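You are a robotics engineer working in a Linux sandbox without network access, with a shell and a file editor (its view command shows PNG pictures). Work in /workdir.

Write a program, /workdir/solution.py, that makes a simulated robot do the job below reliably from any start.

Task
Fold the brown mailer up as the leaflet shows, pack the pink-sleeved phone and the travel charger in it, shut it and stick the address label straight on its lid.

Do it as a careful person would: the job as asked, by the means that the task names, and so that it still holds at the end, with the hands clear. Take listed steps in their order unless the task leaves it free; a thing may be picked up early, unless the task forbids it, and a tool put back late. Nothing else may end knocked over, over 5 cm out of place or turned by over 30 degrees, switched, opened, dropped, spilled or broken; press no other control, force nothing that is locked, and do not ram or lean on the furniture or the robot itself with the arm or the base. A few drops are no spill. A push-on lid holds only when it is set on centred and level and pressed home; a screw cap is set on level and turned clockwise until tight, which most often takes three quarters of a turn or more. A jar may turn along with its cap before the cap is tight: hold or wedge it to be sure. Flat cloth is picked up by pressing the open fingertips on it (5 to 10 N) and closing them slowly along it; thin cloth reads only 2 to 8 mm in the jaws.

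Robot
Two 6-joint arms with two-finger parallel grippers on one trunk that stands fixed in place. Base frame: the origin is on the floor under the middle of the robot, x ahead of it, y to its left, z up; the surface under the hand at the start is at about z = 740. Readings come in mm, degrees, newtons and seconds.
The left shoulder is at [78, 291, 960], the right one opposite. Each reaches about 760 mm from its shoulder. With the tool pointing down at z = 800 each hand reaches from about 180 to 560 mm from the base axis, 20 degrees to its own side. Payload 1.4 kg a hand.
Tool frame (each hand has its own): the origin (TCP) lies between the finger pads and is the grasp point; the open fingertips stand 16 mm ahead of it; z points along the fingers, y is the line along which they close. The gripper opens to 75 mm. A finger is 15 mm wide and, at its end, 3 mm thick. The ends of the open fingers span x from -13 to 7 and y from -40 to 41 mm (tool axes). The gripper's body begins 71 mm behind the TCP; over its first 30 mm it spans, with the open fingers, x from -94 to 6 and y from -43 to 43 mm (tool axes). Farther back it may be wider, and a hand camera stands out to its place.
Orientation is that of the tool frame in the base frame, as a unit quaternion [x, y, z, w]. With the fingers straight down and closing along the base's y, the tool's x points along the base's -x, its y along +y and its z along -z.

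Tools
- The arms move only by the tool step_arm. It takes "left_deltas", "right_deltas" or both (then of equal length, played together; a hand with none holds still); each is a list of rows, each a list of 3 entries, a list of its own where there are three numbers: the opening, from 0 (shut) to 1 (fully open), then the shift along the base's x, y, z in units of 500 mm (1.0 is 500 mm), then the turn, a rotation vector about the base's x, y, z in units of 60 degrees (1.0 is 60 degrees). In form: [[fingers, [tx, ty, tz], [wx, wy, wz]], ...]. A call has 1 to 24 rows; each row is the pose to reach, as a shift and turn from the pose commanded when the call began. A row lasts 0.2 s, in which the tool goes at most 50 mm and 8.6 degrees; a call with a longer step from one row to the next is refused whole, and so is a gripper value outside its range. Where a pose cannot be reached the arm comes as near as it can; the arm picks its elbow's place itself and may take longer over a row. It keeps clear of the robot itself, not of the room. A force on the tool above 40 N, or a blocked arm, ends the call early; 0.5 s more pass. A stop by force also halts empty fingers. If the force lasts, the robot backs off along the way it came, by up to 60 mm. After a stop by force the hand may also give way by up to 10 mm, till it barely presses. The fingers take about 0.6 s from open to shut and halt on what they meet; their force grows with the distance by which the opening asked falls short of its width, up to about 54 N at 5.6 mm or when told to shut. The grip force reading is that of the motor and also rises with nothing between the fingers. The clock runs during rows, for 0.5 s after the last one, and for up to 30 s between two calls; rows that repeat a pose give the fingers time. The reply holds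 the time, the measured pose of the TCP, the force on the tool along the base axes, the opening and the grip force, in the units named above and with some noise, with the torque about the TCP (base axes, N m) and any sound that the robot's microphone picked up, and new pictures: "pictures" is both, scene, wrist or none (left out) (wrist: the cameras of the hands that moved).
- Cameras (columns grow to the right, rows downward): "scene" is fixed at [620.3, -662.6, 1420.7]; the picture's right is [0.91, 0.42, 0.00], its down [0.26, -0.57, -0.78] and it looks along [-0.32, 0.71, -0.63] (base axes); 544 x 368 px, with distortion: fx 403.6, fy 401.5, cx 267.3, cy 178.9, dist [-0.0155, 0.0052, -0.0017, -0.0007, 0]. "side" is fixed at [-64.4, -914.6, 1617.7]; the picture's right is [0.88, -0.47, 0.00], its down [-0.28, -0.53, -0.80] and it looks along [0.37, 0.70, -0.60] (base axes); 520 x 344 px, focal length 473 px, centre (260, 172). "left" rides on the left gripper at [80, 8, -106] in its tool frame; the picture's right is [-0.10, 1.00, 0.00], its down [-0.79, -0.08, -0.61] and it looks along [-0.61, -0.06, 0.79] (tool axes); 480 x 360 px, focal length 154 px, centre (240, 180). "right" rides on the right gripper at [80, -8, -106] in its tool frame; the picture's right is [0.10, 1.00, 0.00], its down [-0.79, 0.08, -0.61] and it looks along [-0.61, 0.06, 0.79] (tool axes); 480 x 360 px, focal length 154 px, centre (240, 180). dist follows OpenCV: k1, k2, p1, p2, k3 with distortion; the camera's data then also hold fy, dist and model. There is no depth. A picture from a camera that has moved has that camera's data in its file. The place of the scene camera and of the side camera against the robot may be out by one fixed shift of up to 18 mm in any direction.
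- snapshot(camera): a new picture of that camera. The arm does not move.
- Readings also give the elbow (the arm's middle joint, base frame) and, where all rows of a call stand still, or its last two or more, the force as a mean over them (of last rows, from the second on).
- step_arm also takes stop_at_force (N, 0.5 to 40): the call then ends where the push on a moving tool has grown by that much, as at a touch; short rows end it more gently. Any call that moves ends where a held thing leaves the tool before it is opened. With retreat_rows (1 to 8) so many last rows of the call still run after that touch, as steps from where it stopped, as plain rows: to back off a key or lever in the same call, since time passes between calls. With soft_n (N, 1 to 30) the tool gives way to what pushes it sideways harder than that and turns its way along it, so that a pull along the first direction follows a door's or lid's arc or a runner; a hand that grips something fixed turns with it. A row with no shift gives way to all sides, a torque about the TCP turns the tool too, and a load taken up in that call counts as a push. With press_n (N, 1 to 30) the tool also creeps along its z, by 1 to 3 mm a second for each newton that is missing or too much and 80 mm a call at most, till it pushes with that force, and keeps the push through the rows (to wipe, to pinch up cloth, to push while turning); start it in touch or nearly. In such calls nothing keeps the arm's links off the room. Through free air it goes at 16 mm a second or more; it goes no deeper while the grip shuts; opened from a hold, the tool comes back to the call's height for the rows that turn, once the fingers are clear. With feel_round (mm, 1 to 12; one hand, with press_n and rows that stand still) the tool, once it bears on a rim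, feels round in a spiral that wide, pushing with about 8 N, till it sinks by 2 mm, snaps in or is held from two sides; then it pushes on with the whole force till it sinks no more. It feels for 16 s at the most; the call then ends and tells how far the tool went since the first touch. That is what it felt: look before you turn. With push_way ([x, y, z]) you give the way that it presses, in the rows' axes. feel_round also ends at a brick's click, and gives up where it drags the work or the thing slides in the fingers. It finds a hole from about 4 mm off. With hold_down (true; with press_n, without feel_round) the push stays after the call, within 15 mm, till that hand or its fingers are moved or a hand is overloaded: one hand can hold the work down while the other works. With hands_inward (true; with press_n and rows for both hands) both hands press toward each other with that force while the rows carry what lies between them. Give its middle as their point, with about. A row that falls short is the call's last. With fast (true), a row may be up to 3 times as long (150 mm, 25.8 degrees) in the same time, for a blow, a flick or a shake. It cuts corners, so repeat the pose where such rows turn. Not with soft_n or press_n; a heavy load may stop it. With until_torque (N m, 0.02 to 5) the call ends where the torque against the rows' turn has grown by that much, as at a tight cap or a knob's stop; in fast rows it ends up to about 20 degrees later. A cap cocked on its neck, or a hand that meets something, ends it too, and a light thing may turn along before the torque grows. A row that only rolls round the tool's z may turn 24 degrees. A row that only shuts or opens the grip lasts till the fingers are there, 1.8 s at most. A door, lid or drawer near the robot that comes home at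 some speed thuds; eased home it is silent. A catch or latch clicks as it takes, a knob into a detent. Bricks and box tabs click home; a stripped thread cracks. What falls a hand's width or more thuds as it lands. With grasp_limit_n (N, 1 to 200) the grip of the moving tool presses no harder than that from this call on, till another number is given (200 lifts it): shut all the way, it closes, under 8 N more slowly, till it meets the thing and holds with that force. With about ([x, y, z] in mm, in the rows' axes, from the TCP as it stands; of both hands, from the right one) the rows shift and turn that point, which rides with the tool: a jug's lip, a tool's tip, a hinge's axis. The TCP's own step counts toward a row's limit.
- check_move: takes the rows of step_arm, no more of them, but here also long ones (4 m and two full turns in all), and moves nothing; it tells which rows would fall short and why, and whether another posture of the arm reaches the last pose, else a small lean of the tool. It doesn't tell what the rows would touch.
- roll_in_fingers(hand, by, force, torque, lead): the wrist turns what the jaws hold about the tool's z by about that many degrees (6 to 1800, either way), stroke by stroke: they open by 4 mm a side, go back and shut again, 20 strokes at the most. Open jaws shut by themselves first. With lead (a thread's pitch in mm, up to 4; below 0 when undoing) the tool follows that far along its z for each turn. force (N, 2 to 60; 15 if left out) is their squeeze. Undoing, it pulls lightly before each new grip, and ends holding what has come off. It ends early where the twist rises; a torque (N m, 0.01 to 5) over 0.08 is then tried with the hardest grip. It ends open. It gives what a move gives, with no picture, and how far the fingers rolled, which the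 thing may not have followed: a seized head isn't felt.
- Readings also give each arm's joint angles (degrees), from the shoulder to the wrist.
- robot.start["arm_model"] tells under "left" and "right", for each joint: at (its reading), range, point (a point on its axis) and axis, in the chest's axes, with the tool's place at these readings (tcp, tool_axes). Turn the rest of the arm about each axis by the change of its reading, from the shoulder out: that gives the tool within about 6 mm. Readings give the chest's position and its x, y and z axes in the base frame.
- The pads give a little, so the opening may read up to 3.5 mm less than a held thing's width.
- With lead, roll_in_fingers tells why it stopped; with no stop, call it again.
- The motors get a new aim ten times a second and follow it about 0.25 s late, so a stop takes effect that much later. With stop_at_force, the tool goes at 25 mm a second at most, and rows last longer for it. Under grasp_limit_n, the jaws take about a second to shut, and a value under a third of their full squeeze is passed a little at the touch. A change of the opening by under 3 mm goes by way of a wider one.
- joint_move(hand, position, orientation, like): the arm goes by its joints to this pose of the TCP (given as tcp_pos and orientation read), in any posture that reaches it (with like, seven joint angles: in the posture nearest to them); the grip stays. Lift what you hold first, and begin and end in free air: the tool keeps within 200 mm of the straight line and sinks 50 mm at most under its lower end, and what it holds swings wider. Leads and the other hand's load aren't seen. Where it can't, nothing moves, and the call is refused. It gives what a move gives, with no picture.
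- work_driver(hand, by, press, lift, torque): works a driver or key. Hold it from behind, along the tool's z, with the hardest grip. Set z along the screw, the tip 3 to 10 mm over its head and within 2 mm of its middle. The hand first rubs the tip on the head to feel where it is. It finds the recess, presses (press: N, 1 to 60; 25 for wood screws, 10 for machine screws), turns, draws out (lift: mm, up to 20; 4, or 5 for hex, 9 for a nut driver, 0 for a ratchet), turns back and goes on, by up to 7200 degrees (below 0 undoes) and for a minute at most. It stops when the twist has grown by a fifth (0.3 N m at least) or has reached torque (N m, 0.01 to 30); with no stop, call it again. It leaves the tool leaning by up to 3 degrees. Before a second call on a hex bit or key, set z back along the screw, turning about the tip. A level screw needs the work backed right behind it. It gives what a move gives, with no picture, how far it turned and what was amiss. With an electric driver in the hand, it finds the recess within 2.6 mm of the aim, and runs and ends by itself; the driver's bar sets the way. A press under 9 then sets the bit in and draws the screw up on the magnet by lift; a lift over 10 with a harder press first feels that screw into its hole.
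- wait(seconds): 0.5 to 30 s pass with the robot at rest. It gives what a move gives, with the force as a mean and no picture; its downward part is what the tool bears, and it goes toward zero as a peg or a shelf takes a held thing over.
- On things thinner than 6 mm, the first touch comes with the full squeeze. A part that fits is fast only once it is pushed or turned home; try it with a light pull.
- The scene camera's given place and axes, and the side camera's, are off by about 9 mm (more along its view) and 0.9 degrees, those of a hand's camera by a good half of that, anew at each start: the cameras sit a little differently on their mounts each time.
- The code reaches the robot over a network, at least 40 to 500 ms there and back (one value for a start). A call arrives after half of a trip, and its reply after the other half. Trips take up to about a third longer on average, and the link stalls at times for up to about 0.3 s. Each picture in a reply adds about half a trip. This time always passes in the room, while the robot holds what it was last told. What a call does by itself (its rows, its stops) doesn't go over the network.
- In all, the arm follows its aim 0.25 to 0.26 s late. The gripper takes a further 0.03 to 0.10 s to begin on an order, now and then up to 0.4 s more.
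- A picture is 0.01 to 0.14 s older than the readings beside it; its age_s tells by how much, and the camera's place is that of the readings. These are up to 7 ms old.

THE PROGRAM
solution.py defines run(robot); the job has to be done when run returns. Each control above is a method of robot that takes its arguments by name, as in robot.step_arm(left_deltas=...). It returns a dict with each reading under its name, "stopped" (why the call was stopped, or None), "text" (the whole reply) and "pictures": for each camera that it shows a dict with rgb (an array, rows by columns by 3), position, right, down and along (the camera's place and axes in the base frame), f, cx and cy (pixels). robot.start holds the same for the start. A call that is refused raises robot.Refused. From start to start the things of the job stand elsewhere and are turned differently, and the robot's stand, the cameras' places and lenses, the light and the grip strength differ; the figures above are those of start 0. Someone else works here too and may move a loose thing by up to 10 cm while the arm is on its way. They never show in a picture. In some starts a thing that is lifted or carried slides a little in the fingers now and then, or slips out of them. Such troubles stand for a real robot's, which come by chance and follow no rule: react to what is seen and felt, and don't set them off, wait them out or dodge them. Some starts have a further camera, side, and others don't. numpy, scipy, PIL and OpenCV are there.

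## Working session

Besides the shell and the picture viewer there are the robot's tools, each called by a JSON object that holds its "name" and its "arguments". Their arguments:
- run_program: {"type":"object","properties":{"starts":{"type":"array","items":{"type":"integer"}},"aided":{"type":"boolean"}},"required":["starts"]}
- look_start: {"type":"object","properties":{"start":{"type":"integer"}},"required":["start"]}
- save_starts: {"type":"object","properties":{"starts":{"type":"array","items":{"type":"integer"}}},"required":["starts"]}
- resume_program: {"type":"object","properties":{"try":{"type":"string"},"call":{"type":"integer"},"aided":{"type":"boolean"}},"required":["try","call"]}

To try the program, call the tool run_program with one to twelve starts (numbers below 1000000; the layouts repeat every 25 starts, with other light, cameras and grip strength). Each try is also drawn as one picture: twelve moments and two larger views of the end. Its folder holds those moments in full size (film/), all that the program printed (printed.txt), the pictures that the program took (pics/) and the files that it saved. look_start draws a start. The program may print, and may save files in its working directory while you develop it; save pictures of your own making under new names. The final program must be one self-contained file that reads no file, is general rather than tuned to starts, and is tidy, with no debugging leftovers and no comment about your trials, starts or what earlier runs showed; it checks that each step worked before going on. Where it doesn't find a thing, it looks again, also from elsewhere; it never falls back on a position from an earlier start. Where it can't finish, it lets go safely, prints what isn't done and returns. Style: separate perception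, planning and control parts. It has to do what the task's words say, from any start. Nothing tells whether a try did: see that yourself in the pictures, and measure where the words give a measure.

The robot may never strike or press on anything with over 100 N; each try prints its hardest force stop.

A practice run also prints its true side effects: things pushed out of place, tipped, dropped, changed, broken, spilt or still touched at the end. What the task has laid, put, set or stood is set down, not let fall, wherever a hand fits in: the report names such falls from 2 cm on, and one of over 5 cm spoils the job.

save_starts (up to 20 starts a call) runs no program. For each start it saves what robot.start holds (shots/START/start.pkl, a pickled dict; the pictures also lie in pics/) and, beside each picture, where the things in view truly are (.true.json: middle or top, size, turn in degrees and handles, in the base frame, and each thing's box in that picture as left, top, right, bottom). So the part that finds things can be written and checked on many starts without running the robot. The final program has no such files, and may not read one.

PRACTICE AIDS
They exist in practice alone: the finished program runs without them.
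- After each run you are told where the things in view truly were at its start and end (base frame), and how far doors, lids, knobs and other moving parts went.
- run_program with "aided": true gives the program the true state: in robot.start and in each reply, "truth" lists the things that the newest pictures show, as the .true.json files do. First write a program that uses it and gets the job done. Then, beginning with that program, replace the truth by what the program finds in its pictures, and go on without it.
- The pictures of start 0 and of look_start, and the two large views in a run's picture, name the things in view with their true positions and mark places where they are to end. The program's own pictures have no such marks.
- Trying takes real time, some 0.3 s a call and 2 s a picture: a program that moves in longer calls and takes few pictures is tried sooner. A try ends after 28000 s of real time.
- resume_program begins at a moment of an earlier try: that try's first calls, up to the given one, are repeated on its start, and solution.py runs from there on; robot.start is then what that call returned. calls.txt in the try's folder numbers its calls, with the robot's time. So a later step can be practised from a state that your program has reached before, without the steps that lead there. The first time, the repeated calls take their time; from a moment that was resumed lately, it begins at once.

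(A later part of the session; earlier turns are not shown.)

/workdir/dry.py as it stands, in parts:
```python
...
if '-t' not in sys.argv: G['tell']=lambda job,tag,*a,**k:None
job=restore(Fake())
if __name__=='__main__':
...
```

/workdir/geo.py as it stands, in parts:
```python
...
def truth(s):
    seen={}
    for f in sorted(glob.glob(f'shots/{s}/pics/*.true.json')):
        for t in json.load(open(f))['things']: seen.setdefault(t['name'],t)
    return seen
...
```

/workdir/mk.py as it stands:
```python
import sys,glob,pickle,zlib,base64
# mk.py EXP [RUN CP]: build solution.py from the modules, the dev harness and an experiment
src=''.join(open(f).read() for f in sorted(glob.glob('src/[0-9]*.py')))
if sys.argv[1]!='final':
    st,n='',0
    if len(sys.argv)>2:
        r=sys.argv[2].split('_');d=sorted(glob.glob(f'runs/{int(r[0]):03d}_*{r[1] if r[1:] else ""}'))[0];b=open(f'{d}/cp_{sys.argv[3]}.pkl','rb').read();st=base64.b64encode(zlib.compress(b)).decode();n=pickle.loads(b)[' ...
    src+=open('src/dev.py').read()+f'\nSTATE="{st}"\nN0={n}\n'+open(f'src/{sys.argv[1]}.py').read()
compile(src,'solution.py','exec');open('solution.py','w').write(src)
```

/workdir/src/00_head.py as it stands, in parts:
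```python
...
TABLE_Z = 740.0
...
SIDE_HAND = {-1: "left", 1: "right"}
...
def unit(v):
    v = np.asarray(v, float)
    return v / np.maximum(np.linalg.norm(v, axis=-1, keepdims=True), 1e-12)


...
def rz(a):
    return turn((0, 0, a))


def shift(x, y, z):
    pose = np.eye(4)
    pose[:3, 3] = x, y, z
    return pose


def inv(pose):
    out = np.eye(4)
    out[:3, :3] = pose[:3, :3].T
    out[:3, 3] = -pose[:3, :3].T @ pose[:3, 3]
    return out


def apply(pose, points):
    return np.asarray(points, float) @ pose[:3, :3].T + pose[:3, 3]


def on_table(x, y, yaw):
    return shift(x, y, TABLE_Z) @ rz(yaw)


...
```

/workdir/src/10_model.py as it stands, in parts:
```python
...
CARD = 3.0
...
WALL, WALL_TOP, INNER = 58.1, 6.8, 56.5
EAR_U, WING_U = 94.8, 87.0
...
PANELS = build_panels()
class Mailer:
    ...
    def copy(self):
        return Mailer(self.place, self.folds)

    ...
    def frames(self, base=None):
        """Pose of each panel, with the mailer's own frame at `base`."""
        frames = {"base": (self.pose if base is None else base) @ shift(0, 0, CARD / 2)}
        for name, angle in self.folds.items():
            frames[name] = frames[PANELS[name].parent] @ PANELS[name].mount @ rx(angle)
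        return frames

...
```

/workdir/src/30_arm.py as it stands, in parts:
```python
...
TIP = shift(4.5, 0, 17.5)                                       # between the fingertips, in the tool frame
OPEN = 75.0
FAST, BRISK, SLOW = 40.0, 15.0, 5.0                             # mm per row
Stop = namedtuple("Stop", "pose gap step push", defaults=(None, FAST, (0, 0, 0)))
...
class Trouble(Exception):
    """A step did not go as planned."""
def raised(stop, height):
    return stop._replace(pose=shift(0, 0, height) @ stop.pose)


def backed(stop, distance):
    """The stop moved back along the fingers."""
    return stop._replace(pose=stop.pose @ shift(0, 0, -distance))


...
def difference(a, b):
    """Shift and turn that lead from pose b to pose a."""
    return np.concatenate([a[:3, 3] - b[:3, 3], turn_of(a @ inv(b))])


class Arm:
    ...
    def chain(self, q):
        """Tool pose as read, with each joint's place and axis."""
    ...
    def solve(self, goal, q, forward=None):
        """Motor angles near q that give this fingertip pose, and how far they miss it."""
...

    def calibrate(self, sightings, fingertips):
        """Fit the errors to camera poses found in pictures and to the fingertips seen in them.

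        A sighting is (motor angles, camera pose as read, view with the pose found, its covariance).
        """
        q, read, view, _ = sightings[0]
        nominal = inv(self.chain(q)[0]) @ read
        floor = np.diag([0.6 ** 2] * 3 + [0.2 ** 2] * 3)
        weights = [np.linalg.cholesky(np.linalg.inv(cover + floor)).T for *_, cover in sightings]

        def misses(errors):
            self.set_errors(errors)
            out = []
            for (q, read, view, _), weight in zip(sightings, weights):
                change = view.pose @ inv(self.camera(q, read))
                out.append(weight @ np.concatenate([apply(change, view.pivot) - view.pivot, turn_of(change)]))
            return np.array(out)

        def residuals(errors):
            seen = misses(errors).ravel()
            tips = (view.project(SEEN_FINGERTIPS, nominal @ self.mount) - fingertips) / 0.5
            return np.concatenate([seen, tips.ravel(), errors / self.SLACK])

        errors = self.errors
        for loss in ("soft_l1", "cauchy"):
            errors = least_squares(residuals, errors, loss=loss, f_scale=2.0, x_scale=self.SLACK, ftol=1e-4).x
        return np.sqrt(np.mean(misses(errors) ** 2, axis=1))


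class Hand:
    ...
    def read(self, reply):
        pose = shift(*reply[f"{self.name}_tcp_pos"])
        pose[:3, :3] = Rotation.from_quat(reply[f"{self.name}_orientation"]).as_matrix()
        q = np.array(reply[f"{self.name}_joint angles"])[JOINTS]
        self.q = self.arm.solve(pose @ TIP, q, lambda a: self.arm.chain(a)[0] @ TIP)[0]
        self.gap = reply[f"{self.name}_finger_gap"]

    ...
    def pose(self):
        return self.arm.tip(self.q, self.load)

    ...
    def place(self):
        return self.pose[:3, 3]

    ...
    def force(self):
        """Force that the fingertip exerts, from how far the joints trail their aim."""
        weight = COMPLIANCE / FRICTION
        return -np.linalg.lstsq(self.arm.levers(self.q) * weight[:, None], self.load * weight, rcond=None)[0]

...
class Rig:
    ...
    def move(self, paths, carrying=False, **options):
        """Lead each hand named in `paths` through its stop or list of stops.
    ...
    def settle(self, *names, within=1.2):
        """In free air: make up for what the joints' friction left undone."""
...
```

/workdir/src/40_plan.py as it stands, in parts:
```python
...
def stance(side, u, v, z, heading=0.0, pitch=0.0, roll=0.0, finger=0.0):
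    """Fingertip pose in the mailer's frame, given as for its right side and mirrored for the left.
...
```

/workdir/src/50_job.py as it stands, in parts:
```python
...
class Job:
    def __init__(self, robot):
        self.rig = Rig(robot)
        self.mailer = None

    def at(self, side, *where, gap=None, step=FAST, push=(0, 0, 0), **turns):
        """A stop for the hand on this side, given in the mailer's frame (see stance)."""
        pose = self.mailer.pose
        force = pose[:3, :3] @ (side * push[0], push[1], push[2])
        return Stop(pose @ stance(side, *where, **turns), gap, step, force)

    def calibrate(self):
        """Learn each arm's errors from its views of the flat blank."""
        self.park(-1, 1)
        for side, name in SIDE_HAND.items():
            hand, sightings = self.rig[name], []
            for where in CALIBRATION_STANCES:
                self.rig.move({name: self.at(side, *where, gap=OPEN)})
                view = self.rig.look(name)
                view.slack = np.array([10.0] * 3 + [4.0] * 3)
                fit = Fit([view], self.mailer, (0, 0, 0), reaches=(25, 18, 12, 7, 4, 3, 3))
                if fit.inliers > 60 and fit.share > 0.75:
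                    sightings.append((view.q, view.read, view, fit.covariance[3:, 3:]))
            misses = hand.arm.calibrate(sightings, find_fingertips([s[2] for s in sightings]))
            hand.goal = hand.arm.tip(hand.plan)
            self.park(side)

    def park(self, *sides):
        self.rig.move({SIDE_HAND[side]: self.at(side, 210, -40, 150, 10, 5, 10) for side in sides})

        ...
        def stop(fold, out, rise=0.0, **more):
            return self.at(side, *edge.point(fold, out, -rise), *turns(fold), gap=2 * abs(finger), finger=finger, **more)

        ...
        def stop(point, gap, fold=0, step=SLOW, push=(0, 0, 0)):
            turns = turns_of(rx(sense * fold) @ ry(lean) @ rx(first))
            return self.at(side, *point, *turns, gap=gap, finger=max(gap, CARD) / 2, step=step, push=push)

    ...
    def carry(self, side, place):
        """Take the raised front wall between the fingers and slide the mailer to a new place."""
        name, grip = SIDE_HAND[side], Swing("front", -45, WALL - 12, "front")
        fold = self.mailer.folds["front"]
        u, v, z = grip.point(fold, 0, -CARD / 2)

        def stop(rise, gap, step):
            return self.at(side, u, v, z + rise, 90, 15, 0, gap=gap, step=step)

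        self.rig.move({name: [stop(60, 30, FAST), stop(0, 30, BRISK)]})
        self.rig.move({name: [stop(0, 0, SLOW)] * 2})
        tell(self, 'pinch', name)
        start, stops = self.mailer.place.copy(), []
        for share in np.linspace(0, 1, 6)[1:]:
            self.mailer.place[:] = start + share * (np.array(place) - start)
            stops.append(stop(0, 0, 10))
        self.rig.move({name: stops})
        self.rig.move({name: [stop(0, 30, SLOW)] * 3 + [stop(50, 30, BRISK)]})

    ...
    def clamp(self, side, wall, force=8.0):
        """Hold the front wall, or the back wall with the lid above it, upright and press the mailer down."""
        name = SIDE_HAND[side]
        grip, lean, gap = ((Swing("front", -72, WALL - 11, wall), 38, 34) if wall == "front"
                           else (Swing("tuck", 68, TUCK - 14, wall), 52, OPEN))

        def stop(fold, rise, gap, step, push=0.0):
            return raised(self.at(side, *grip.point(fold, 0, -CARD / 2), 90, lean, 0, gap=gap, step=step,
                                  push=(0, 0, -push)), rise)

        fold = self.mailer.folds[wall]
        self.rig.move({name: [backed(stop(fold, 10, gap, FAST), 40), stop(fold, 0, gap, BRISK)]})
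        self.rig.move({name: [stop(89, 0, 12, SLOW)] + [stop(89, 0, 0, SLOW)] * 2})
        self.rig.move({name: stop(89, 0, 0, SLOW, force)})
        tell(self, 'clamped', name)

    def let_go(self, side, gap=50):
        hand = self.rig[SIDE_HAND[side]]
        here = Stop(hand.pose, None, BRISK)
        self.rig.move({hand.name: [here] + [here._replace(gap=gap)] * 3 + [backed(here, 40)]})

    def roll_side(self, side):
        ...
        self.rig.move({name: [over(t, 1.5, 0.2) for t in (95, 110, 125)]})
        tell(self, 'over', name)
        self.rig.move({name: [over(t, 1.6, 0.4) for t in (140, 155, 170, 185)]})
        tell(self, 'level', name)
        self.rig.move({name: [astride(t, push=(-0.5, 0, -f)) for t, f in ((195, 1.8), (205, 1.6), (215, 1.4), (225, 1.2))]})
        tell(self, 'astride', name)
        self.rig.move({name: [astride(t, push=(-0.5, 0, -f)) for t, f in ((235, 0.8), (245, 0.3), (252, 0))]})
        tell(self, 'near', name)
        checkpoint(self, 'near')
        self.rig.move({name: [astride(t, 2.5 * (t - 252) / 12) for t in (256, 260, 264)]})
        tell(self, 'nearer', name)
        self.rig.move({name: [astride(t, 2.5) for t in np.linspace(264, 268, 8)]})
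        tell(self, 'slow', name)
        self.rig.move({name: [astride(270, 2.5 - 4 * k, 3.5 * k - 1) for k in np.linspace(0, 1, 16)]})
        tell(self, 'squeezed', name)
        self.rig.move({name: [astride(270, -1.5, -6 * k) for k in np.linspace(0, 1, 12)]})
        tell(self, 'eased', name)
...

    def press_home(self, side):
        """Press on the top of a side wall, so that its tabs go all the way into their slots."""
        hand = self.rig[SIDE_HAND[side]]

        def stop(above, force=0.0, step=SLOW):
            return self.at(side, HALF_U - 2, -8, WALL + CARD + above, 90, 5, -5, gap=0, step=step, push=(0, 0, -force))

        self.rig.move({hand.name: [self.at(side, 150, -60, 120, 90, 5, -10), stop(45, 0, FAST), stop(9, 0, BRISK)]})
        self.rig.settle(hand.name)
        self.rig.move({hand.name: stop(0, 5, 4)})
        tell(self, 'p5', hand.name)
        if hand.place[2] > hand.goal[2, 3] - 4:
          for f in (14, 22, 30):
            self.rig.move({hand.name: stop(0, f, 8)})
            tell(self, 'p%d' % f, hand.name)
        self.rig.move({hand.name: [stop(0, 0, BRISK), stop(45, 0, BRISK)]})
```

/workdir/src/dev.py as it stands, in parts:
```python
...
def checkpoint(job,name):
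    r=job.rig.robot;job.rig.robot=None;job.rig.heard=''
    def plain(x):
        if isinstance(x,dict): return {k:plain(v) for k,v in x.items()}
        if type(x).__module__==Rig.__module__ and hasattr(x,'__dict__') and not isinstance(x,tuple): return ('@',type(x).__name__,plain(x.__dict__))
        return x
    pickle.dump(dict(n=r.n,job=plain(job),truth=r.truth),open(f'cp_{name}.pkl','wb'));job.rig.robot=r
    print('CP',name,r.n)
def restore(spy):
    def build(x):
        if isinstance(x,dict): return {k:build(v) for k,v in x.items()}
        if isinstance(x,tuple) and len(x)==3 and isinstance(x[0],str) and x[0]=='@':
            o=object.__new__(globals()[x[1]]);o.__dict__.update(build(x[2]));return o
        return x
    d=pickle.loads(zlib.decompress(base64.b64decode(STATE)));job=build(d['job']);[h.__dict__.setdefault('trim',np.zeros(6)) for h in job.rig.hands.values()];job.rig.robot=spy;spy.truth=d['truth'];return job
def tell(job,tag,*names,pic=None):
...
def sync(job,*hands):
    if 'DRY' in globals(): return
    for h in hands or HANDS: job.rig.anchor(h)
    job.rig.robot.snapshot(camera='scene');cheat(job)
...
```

```bash
cd /workdir
python3 - <<'E'
s=open('src/50_job.py').read()
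a=s.index("        checkpoint(self, 'near')");b=s.index("    def press_home")
s=s[:a]+'''
        def pinch(gap, force, step=SLOW):
            return self.at(side, EAR_U, -23, 23, 0, 19, -1, gap=gap, step=step, push=(0, 0, -force))

        self.rig.move({name: [pinch(14, -1, 8)] + [pinch(4, -1)] * 2})
        self.rig.move({name: [pinch(7, 16, BRISK)] + [pinch(gap, 16) for gap in np.linspace(7, 11, 18)]})
        tell(self, 'eased', name)
        self.let_go(side, 26, 70)

'''+s[b:]
s=s.replace('''        if hand.place[2] > hand.goal[2, 3] - 4:
          for f in (14, 22, 30):
            self.rig.move({hand.name: stop(0, f, 8)})
            tell(self, 'p%d' % f, hand.name)
''','''        if hand.place[2] > hand.goal[2, 3] - 4:
            self.rig.move({hand.name: [stop(0, 18, 10)] * 2})
            tell(self, 'p18', hand.name)
''')
s=s.replace('''    def let_go(self, side, gap=50):
        hand = self.rig[SIDE_HAND[side]]
        here = Stop(hand.pose, None, BRISK)
        self.rig.move({hand.name: [here] + [here._replace(gap=gap)] * 3 + [backed(here, 40)]})''','''    def let_go(self, side, gap=50, rise=0.0):
        hand = self.rig[SIDE_HAND[side]]
        here = Stop(hand.pose, None, BRISK)
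        self.rig.move({hand.name: [here] + [here._replace(gap=gap)] * 3 + [raised(here, rise) if rise else backed(here, 40)]})''')
open('src/50_job.py','w').write(s)
E
cat > src/x21.py <<'E'
def true_pose(r,name):
    t=r.truth[name];return on_table(*t['centre'][:2],t['yaw'])
def pack(job,r,name,width,thick,level,v):
    G=job.rig;H=G['left'];P=true_pose(r,name);depth=10
    def grasp(P,z): return P@stance(-1,0,0,z,90,5,0)
    opts=[P@rz(a) for a in (0,180)]
    def margin(P):
        q,m=H.arm.solve(grasp(P,10),H.plan);return np.minimum(q-H.arm.limits[0],H.arm.limits[1]-q).min()-10*m
    P=max(opts,key=margin);S=lambda z,gap=None,step=FAST,P=P,f=0:Stop(grasp(P,z),gap,step,(0,0,f))
    G.move({'left':[S(120,OPEN),S(thick+12,None,BRISK)]});G.settle('left');tell(job,'above','left',pic='left')
    G.move({'left':S(thick-depth,None,SLOW)});tell(job,'down','left')
    G.move({'left':[S(thick-depth,0)]*3});tell(job,'grip','left')
    G.move({'left':[S(thick+20,None,BRISK),S(115,None,BRISK)]},carrying=True);tell(job,'lifted','left',pic='left')
    w=max(0,H.force[2]*0);B=job.mailer.pose@shift(0,v,level)
    G.move({'left':[Stop(grasp(B@shift(-60,-50,0),115-level),None,25),S(85-level,None,BRISK,B)]},carrying=True);G.settle('left');tell(job,'over','left',pic='left')
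    G.move({'left':S(thick-depth+8,None,8,B)},carrying=True);tell(job,'low','left')
    G.move({'left':S(thick-depth,None,3,B,-3)},carrying=True);tell(job,'set','left')
    here=Stop(H.pose,None,SLOW)
    G.move({'left':[here]+[here._replace(gap=width+7)]*3+[raised(here,30),raised(here._replace(step=BRISK),75)]});tell(job,'off','left',pic='left')
    G.move({'left':Stop(grasp(B@shift(-90,-60,0),125-level))})
    print({k:r.truth[name].get(k) for k in('centre','yaw','tilt')})
def experiment(job,r):
    G=job.rig;sync(job);job.mailer.folds.update({'front':89.5,**{(e,1):90 for e in('outer','top','inner')}});job.ignore=('front',)
    job.carry(1,(400,0,-65));job.park(1);sync(job,'right');job.ignore=()
    pack(job,r,'pink-sleeved phone',57,17,3,-1)
    pack(job,r,'travel charger',38,19,20,-1)
    job.park(-1);job.ignore=('front',);job.carry(1,(390,0,-90));job.park(1);sync(job);tell(job,'end','right',pic='right');checkpoint(job,'p')
E
sed -i "s/^job=restore(Fake())/job=restore(Fake());job.rig.robot.log=[{'o':{}}]/" dry.py; python3 mk.py x21 61 r && python3 dry.py -c9
```

```text
resume 061_start2 287
   pack:1106 l 13 car/front:2@1 car/lid:6@4 car/wingR:7@4 fin/front:8@1 car/back:8@1
{'centre': [289.0, 353.0, 748.0], 'yaw': 93.0, 'tilt': 0}
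   pack:1097 l 15 car/tuck:2@1 body/tuck:3@2 fin/wingL:8@2
   pack:1102 l 21 car/tuck:0@8 body/tuck:0@8 fin/wingL:0@8 car/lid:3@9 car/wingL:8@9 j6/tuck:8@9 fin/lid:8@9
{'centre': [466.0, 368.0, 749.0], 'yaw': -29.0, 'tilt': 0}
dry ok
```

```bash
cd /workdir && cat > src/45_route.py <<'E'


FINGER_BALLS = np.array([(-2, 5, 5), (-8, 20, 10), (-10, 40, 13), (-32, 43, 13),       # x, height above the tip, radius
                         (-8, 66, 16), (-34, 66, 16), (-60, 66, 16), (-86, 68, 16)], float)
WRIST_BALLS = np.array([(x, y, -102, 25) for x in (-80, -48, -16) for y in (-22, 22)]
                       + [(-48.5, 0, -140, 34), (-48.5, 0, -184, 34), (40, 0, -135, 12), (83, 0, -135, 18)])
MARGIN = 18.0


def balls(arm, q, gap):
    """Centres and radii of balls that cover the gripper, its camera, the wrist and the forearm."""
    read, joints, _ = arm.chain(q)
    tip = arm.tip(q)
    joints = apply(tip @ inv(read @ TIP), joints)
    x, height, radius = FINGER_BALLS.T
    local = np.vstack([np.c_[x, s * (gap / 2 + 0.6 * radius), -height, radius] for s in (-1, 1)] + [WRIST_BALLS])
    hub = apply(tip, (-48.5, 0, -184))
    links = [hub + d * unit(joints[4] - hub) for d in (45, 72)] + list(np.linspace(joints[3], joints[2], 6)[:4])
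    return np.vstack([apply(tip, local[:, :3]), links]), np.r_[local[:, 3], [34] * len(links)]


class Slab:
    """An obstacle: a convex outline in the x-y plane of a frame, with a thickness."""

    def __init__(self, frame, outline, thickness):
        self.into, self.half = inv(frame), thickness / 2
        self.corners = cv2.convexHull(np.array(outline, np.float32)[:, :2].copy())[:, 0].astype(float)
        self.edges = np.roll(self.corners, -1, axis=0) - self.corners

    def distance(self, points):
        local = apply(self.into, points)
        rays = local[:, None, :2] - self.corners
        share = np.clip(np.sum(rays * self.edges, -1) / np.sum(self.edges ** 2, -1), 0, 1)
        across = np.linalg.norm(rays - share[..., None] * self.edges, axis=-1).min(1)
        inside = (self.edges[:, 0] * rays[..., 1] >= self.edges[:, 1] * rays[..., 0]).all(1)
        above = np.abs(local[:, 2]) - self.half
        return np.where(inside, np.maximum(above, -across), np.hypot(across, np.maximum(above, 0)))


def block(pose, length, width, height):
    """A box that stands on the plane of this pose."""
    return Slab(pose @ shift(0, 0, height / 2), np.array([(-1, -1), (1, -1), (1, 1), (-1, 1)]) * (length / 2, width / 2), height)


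ROBOT_STAND = block(shift(0, 0, 0), 350, 1000, 850)


class Router:
    """Finds one hand a way through free air, as straight pieces in the space of its joints."""

    DETOURS = [(0, 0, 0), (0, 0, 45), (-45, 0, 20), (0, 60, 20), (-50, 60, 40), (-90, 10, 50), (-30, 130, 40), (0, 30, 100)]

    def __init__(self, hand, other, slabs, gap):
        self.hand, self.arm, self.slabs, self.gap = hand, hand.arm, slabs + [ROBOT_STAND], gap
        self.other = balls(other.arm, other.q, other.gap)

    def clearance(self, q):
        centres, radii = balls(self.arm, q, self.gap)
        gaps = [slab.distance(centres) for slab in self.slabs] + [centres[:, 2] - TABLE_Z - 20]
        gaps.append((np.linalg.norm(centres[:, None] - self.other[0], axis=-1) - self.other[1]).min(1) - 10)
        return float(np.min(np.array(gaps) - radii))

    def samples(self, a, b):
        way = difference(self.arm.tip(b), self.arm.tip(a))
        return np.linspace(a, b, int(max(np.linalg.norm(way[:3]) / 18, np.abs(b - a).max() / 5)) + 2)

    def detours(self, q):
        """Joint angles that put the hand a little above, before or beside where it is at q."""
        outward = 1 if self.hand.name == "left" else -1
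        found = [self.arm.solve(shift(x, outward * y, z) @ self.arm.tip(q), q) for x, y, z in self.DETOURS]
        return [q for q, miss in found if miss < 15]

    def route(self, goal):
        """Poses that lead to the goal, keeping MARGIN clear or no less than at either end."""
        start = self.hand.plan
        end, miss = self.arm.reach(goal, start)
        if miss > 3:
            raise Trouble(f"the {self.hand.name} hand cannot reach {np.round(goal[:3, 3])}")
        ends = [(q, self.clearance(q)) for q in (start, end)]
        known = {}

        def lack(a, b):
            key = (a.tobytes(), b.tobytes())
            if key not in known:
                known[key] = max(min([MARGIN] + [room - 2 + 0.8 * np.abs(q - at).max() for at, room in ends])
                                 - self.clearance(q) for q in self.samples(a, b))
            return known[key]

        ways = [(start, a, b, end) for a in self.detours(start) for b in self.detours(end)]
        ways.sort(key=lambda way: np.linalg.norm(np.diff(way, axis=0)[:, :5], axis=1).sum())
        best, least = ways[0], np.inf
        for way in ways:
            worst = max(lack(*way[:2]), lack(*way[2:]))
            worst = max(worst, lack(*way[1:3])) if worst < least else worst
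            if worst < least:
                best, least = way, worst
            if least <= 0:
                break
        self.lack = least
        poses = []
        for a, b in zip(best, best[1:]):
            if np.abs(b - a).max() > 0.5:
                poses += [self.arm.tip(q) for q in self.samples(a, b)[::-2][::-1] if np.abs(q - a).max() > 0.1]
        return poses[:-1] + [goal]
E
python3 - <<'E'
s=open('src/30_arm.py').read()
s=s.replace('''    def calibrate(self, sightings''','''    def reach(self, goal, q):
        """Like solve, but with the wrist free to turn the other way round."""
        seeds = [q] + [np.r_[q[:3], 30, 90, roll] for roll in (-90, 0, 90)]
        for seed in seeds:
            found, miss = self.solve(goal, seed)
            if miss < 1:
                break
        return found, miss

    def calibrate(self, sightings''')
open('src/30_arm.py','w').write(s)
s=open('src/50_job.py').read()
s=s.replace('''    def calibrate(self):''','''    def travel(self, side, stop, *then, **options):
        """Bring a hand to a stop through free air, round whatever is in the way, and on through further stops."""
        hand, other = self.rig[SIDE_HAND[side]], self.rig[SIDE_HAND[-side]]
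        slabs = [Slab(frame, PANELS[name].outline, CARD) for name, frame in self.mailer.frames().items()]
        router = Router(hand, other, slabs + self.blocks, max(hand.gap, stop.gap or 0))
        way = [stop._replace(pose=pose) for pose in router.route(stop.pose)]
        if router.lack > 3: print('   tight route', hand.name, round(router.lack))
        self.rig.move({hand.name: way + list(then)}, **options)

    def calibrate(self):''')
s=s.replace("        self.mailer = None\n","        self.mailer = None\n        self.blocks = []\n")
s=s.replace("        self.rig.move({SIDE_HAND[side]: self.at(side, 210, -40, 150, 10, 5, 10) for side in sides})","        for side in sides:\n            self.travel(side, self.at(side, 210, -40, 150, 10, 5, 10))")
s=s.replace("        self.rig.move({name: [stop(60, 30, FAST), stop(0, 30, BRISK)]})","        self.travel(side, stop(45, 30, FAST), stop(0, 30, BRISK))")
s=s.replace("self.rig.move({hand.name: [self.at(side, 150, -60, 120, 90, 5, -10), stop(45, 0, FAST), stop(9, 0, BRISK)]})","self.travel(side, stop(35, 0, FAST), stop(9, 0, BRISK))")
s=s.replace("self.rig.move({name: [backed(stop(fold, 10, gap, FAST), 40), stop(fold, 0, gap, BRISK)]})","self.travel(side, backed(stop(fold, 10, gap, FAST), 40), stop(fold, 0, gap, BRISK))")
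open('src/50_job.py','w').write(s)
s=open('src/dev.py').read()
s=s.replace("job.rig.robot=spy;spy.truth=d['truth'];return job","job.rig.robot=spy;spy.truth=d['truth'];t=spy.truth.get('label feeder');job.blocks=[block(on_table(*t['centre'][:2],t['yaw']),120,150,76)] if t else [];return job")
s=s.replace("r=job.rig.robot;job.rig.robot=None;job.rig.heard=''","r=job.rig.robot;job.rig.robot=None;job.rig.heard='';bl=job.blocks;job.blocks=[]").replace("job.rig.robot=r\n","job.rig.robot=r;job.blocks=bl\n")
open('src/dev.py','w').write(s)
s=open('src/x21.py').read()
s=s.replace("depth=10","depth=9").replace("width+7","width+5").replace("H.arm.solve(grasp","H.arm.reach(grasp")
s=s.replace("G.move({'left':[S(120,OPEN),S(thick+12,None,BRISK)]})","job.travel(-1,S(80,OPEN),S(thick+12,None,BRISK))")
s=s.replace("G.move({'left':[Stop(grasp(B@shift(-60,-50,0),115-level),None,25),S(85-level,None,BRISK,B)]},carrying=True)","job.travel(-1,S(100-level,None,25,B),S(80-level,None,BRISK,B),carrying=True)")
s=s.replace("    G.move({'left':Stop(grasp(B@shift(-90,-60,0),125-level))})\n","")
open('src/x21.py','w').write(s)
E
python3 mk.py x21 61 r && time python3 dry.py -c9
```

```text
resume 061_start2 287
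   pack:1230 l 13 car/front:3@1 car/lid:7@4 car/wingR:8@4 fin/front:8@1
{'centre': [289.0, 353.0, 748.0], 'yaw': 93.0, 'tilt': 0}
   tight route left 26
   travel:894 l 20 car/tuck:3@1 fin/tuck:3@3
   tight route left 22
   travel:894 l 35 car/tuck:0@19
{'centre': [466.0, 368.0, 749.0], 'yaw': -29.0, 'tilt': 0}
dry ok
real	0m26.252s
user	0m25.815s
sys	0m0.349s
```

```bash
cd /workdir && cat > t8.py <<'E'
from dry import *
import time
R0=Router.route
def route(self,goal):
    t=time.time();p=R0(self,goal);end=self.arm.reach(goal,self.hand.plan)[0]
    print(self.hand.name,'%.1fs'%(time.time()-t),'lack %.0f'%self.lack,len(p),self.hand.plan,end,'c %.0f %.0f'%(self.clearance(self.hand.plan),self.clearance(end)),[round(self.clearance(q)) for q in self.detours(end)],[round(self.clearance(q)) for q in self.detours(self.hand.plan)])
    return p
Router.route=route
experiment(job,job.rig.robot)
E
python3 t8.py
```

```text
right 0.4s lack -10 5 [ 14.1  18.2 100.2  56.1  79.9   4.7] [ 43.9  29.9  95.8  43.7  78.8 -44.4] c 86 37 [37, 78, 59, 52, 79, 69, 104, 96] [86, 111, 122, 94, 114, 133, 111, 166]
right 0.7s lack -10 6 [ 37.2  28.9  95.9  52.   75.  -76.8] [ 10.9  41.2  65.3  73.4  78.6 -23.9] c 41 86 [86, 111, 106, 94, 111, 134, 111] [41, 85, 62, 58, 93, 91, 108, 109]
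left 0.3s lack -19 7 [18.1 21.  84.3 59.9 95.2  3.4] [-19.2   2.4 135.8  40.5  97.7  72.6] c 37 56 [56, 69, 17, 61, 23, 20, 41, 100] [37, 57, 66, 94, 115, 115, 159, 116]
left 2.8s lack -6 17 [-19.2  -1.9 130.9  49.7  97.7  72.6] [ 44.1  51.7  57.   66.4  91.  -21.9] c 95 26 [26, 34, 61, 3, 52, 92, 12, 45] [95, 119, 67, 107, 74, 59, 90, 151]
{'centre': [289.0, 353.0, 748.0], 'yaw': 93.0, 'tilt': 0}
left 3.3s lack 26 16 [ 44.2  52.2  59.4  63.6  91.  -21.8] [ -5.8  40.6  81.8  53.6  90.4 -35.8] c 6 60 [60, 105, 80, 80, 100, 110, 100, 160] [6, 10, 48, -17, 29, 78, -17, 5]
   tight route left 26
left 3.8s lack 22 17 [ -5.8  38.4  77.2  60.4  90.4 -35.8] [ 44.1  51.7  57.   66.4  91.  -21.9] c 95 26 [26, 34, 61, 3, 52, 92, 12, 45] [95, 140, 115, 115, 135, 145, 135, 195]
   tight route left 22
{'centre': [466.0, 368.0, 749.0], 'yaw': -29.0, 'tilt': 0}
left 0.6s lack -6 8 [ 44.1  51.6  56.1  67.5  91.  -21.9] [ 21.6  -4.1 125.2  48.9  87.3  35.6] c 24 84 [84, 107, 74, 108, 88, 86, 99, 158] [24, 28, 64, 0, 47, 96, 0, 25]
right 0.4s lack -9 6 [ 10.9  41.2  65.3  73.4  78.6 -23.9] [ 37.2  29.3  96.5  51.   75.  -76.8] c 86 37 [37, 80, 57, 53, 89, 88, 105, 109] [86, 111, 106, 94, 111, 134, 111]
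right 0.4s lack -10 5 [ 42.9  24.3 102.9  42.4  78.6 -45.5] [ 10.8  14.5 105.   55.6  79.7   1.4] c 41 86 [86, 111, 111, 91, 111, 124, 111, 166] [41, 85, 63, 57, 84, 61, 107, 97]
```

```bash
cd /workdir && python3 - <<'E'
s=open('src/45_route.py').read()
s=s.replace("DETOURS = [(0, 0, 0), (0, 0, 45), (-45, 0, 20), (0, 60, 20), (-50, 60, 40), (-90, 10, 50), (-30, 130, 40), (0, 30, 100)]","DETOURS = [(0, 0, 0), (0, 0, 45), (0, -45, 20), (60, 0, 20), (50, -60, 40), (0, -100, 40), (110, -70, 30), (60, -140, 50)]")
s=s.replace("def __init__(self, hand, other, slabs, gap):\n","def __init__(self, hand, other, slabs, gap, axes):\n        self.offsets = np.array(self.DETOURS) @ axes.T\n")
s=s.replace('''        outward = 1 if self.hand.name == "left" else -1
        found = [self.arm.solve(shift(x, outward * y, z) @ self.arm.tip(q), q) for x, y, z in self.DETOURS]''','''        found = [self.arm.solve(shift(*offset) @ self.arm.tip(q), q) for offset in self.offsets]''')
open('src/45_route.py','w').write(s)
s=open('src/50_job.py').read()
s=s.replace("max(hand.gap, stop.gap or 0))","max(hand.gap, stop.gap or 0), self.mailer.pose[:3, :3] * (side, 1, 1))")
open('src/50_job.py','w').write(s)
E
python3 mk.py x21 61 r && time python3 dry.py -c9
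```

```text
resume 061_start2 287
   pack:1230 l 13 car/front:3@1 car/lid:7@4 car/wingR:8@4 fin/front:8@1
{'centre': [289.0, 353.0, 748.0], 'yaw': 93.0, 'tilt': 0}
   tight route left 13
{'centre': [466.0, 368.0, 749.0], 'yaw': -29.0, 'tilt': 0}
dry ok
real	0m22.629s
user	0m22.378s
sys	0m0.220s
```

{"name": "resume_program", "arguments": {"try": "061_start2", "call": 287, "aided": true}}

```text
start 2: the program ran to its end; ended at 818 s after 59 calls; force stops 0; side effects: none; picture: runs/062_start2/film.png
truly, at the start (base frame, mm): brown mailer middle [395.0, -31.0, 741.0], turned -90.0 degrees; pink-sleeved phone middle [289.0, 353.0, 748.0], turned 93.0 degrees; brown mailer inside top [399.0, -31.0, 743.0], turned -90.0 degrees; travel charger middle [466.0, 368.0, 749.0], turned -29.0 degrees; address label middle [326.0, -352.0, 815.0], turned -87.0 degrees; brown mailer front wall middle [310.0, -31.0, 741.0], turned to 0.0 degrees (shut 90.0, open 0.0); brown mailer right front ear middle [311.0, -151.0, 741.0], turned to -0.0 degrees (shut 90.0, open 0.0); brown mailer right outer wall middle [396.0, -159.0, 741.0], turned to -0.0 degrees (shut 90.0, open 0.0); brown mailer right wall top middle [396.0, -191.0, 741.0], turned to 0.0 degrees (shut 90.0, open 0.0); brown mailer left front ear middle [311.0, 88.0, 741.0], turned to -0.0 degrees (shut 90.0, open 0.0); brown mailer right inner wall middle [396.0, -223.0, 741.0], turned to 0.0 degrees (shut 90.0, open 0.0); brown mailer back wall middle [481.0, -31.0, 741.0], turned to -0.0 degrees (shut 90.0, open 0.0); brown mailer left inner wall middle [395.0, 161.0, 741.0], turned to 0.0 degrees (shut 90.0, open 0.0); brown mailer right back ear middle [480.0, -151.0, 741.0],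 turned to 0.0 degrees (shut 90.0, open 0.0); brown mailer left wall top middle [395.0, 129.0, 741.0], turned to 0.0 degrees (shut 90.0, open 0.0); brown mailer left outer wall middle [395.0, 96.0, 741.0], turned to -0.0 degrees (shut 90.0, open 0.0)
truly, at the end (base frame, mm): brown mailer middle [391.0, 2.0, 741.0], turned -89.0 degrees; pink-sleeved phone middle [389.0, 5.0, 751.0], turned -89.0 degrees; brown mailer inside top [395.0, 2.0, 743.0], turned -89.0 degrees; travel charger middle [387.0, 3.0, 769.0], turned -89.0 degrees; address label middle [326.0, -352.0, 815.0], turned -87.0 degrees; brown mailer right lid wing middle [459.0, -105.0, 855.0], turned to 0.5 degrees (shut 90.0, open 0.0); brown mailer right wall top middle [393.0, -93.0, 800.0], turned to 83.8 degrees (shut 90.0, open 0.0); brown mailer left wall top middle [389.0, 97.0, 800.0], turned to 87.3 degrees (shut 90.0, open 0.0); brown mailer right outer wall middle [393.0, -97.0, 771.0], turned to 89.5 degrees (shut 90.0, open 0.0); brown mailer right inner wall middle [392.0, -89.0, 772.0], turned to 95.5 degrees (shut 90.0, open 0.0); label feeder middle [369.0, -350.0, 777.0], turned -87.0 degrees; brown mailer left outer wall middle [389.0, 101.0, 771.0], turned to 89.5 degrees (shut 90.0, open 0.0); brown mailer left inner wall middle [389.0, 93.0, 771.0], turned to 92.0 degrees (shut 90.0, open 0.0); brown mailer left lid wing middle [455.0, 111.0, 855.0], turned to -0.3 degrees (shut 90.0, open 0.0); brown mailer left back ear middle [423.0, 98.0, 771.0], turned to 89.5 degrees (shut 90.0, open 0.0); brown mailer front wall middle [334.0, 1.0, 770.0], turned to 89.4 degrees (shut 90.0, open 0.0)
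truly, parts that move: brown mailer front wall turns from 90 (shut) to 0 (open) degrees: 0 at the start, 0 to 89.7 on the way, 89.4 at the end; brown mailer right front ear turns from 90 (shut) to 0 (open) degrees: -0 at the start, -0 to 89.5 on the way, 89.5 at the end; brown mailer right outer wall turns from 90 (shut) to 0 (open) degrees: -0 at the start, -0 to 90.4 on the way, 89.5 at the end; brown mailer right wall top turns from 90 (shut) to 0 (open) degrees: 0 at the start, 0 to 94.6 on the way, 83.8 at the end; brown mailer left front ear turns from 90 (shut) to 0 (open) degrees: -0 at the start, -0 to -0 on the way, -0 at the end; brown mailer right inner wall turns from 90 (shut) to 0 (open) degrees: 0 at the start, 0 to 111.9 on the way, 95.5 at the end; brown mailer back wall turns from 90 (shut) to 0 (open) degrees: -0 at the start, -0 to 85.2 on the way, 85.2 at the end; brown mailer left inner wall turns from 90 (shut) to 0 (open) degrees: 0 at the start, 0 to 92 on the way, 92 at the end
pinch r[43.6 -57.8 43.8] e[-1.4 -0.9 -3.8] F[0.4 -0.2 1.8] g2 | 404,23,741 -90 t0 fw=90 row=90 rwt=84 riw=95 bw=85 liw=92 lwt=87 low=90 TAB u90.61 z1.41
above l[-366.9 61.1 29. ] e[-0.5 2.6 0. ] F[0.1 0. -0.9] g74 | 397,-2,741 -64 t0 fw=90 row=90 rwt=84 bw=85 low=90 TAB u90.68 z0.99
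down l[-366.4 55.9 7.2] e[0. -2.7 -0.8] F[-0.2 0. 1.5] g74 |  TAB u90.68 z0.99
grip l[-366.4 56.9 6.8] e[0. -1.7 -1.2] F[-0.2 0. 1.8] g56 |  TAB u90.68 z0.99
lifted l[-367.8 58.7 114.3] e[-1.4 0.2 -0.7] F[0.1 -0.1 -0.1] g56 | fw=90 row=90 rwt=84 bw=85 lwt=87 TAB u90.68 z0.99
over l[2.7 0.2 79. ] e[2.7 1.2 -1. ] F[-0.5 -0.2 0.6] g56 | fw=90 row=90 rwt=84 riw=95 bw=85 liw=92 lwt=87 low=90 lbe=90 TAB u90.68 z0.99
low l[-1.9 -0.3 14. ] e[-1.9 0.7 -5. ] F[0.1 -0.3 1.4] g56 |  TAB u90.68 z0.99
set l[-2.8 -1.4 11.4] e[-2.8 -0.4 0.4] F[0.3 0. -3.3] g56 |  TAB u90.68 z0.99
off l[-2. 0.3 86.4] e[0.8 1.7 -0. ] F[0. -0.3 -0.2] g62 | fw=90 row=90 rwt=84 riw=95 bw=85 liw=92 lwt=87 low=90 lbe=90 TAB u90.68 z0.99
{'centre': [394.0, 0.0, 751.0], 'yaw': -65.0, 'tilt': 0}
   tight route left 14
above l[-300.3 223.2 31.6] e[2. -1.1 0.6] F[-0.4 0.2 -0.3] g75 | fw=90 rfe=90 row=90 rwt=84 riw=95 TAB u90.68 z0.99
down l[-300.4 225.3 8.4] e[1.9 1.1 -1.6] F[-0.3 -0.3 0.8] g75 |  TAB u90.68 z0.99
grip l[-299.7 224.3 7.9] e[2.6 0.1 -2.1] F[-0.3 -0.2 0.5] g37 |  TAB u90.68 z0.99
lifted l[-300.5 224.5 114.5] e[1.9 0.2 -0.5] F[-0.3 0. 0.1] g37 | fw=90 row=90 rwt=84 riw=95 bw=85 TAB u90.68 z0.99
   tight route left 3
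over l[2.3 -1. 80.8] e[2.3 0. 0.8] F[0. 0.3 -0.2] g37 | fw=90 row=90 rwt=84 riw=95 bw=85 liw=92 lwt=87 low=90 TAB u90.68 z0.99
low l[-0.3 -2.3 37.1] e[-0.3 -1.3 -0.9] F[0.1 0.3 0.3] g37 |  TAB u90.68 z0.99
set l[-2.5 -3.4 28.6] e[-2.5 -2.4 -1.4] F[0.2 0.4 -2.6] g37 |  TAB u90.68 z0.99
off l[-4.3 -3.7 107. ] e[-1.7 -0.3 3.4] F[0.3 0.2 -1. ] g43 | fw=90 rwt=84 riw=95 bw=85 liw=92 lwt=87 low=90 TAB u90.68 z0.99
{'centre': [393.0, -2.0, 769.0], 'yaw': -64.0, 'tilt': 0}
pinch r[44.3 -58.4 45.5] e[-0.7 -1.5 -2.1] F[0.2 -0.4 1.4] g2 | 396,-2,742 -64 t0  TAB u90.72 z1.40
end r[212.6 -45.9 149. ] e[-0.5 0. -0.1] F[0.1 0. 0.3] g30 | 391,2,741 -89 t0 fw=89 row=90 rwt=84 riw=96 liw=92 lwt=87 low=90 lbe=90 TAB u90.72 z1.40
CP p 346
calls 346 real 127
```

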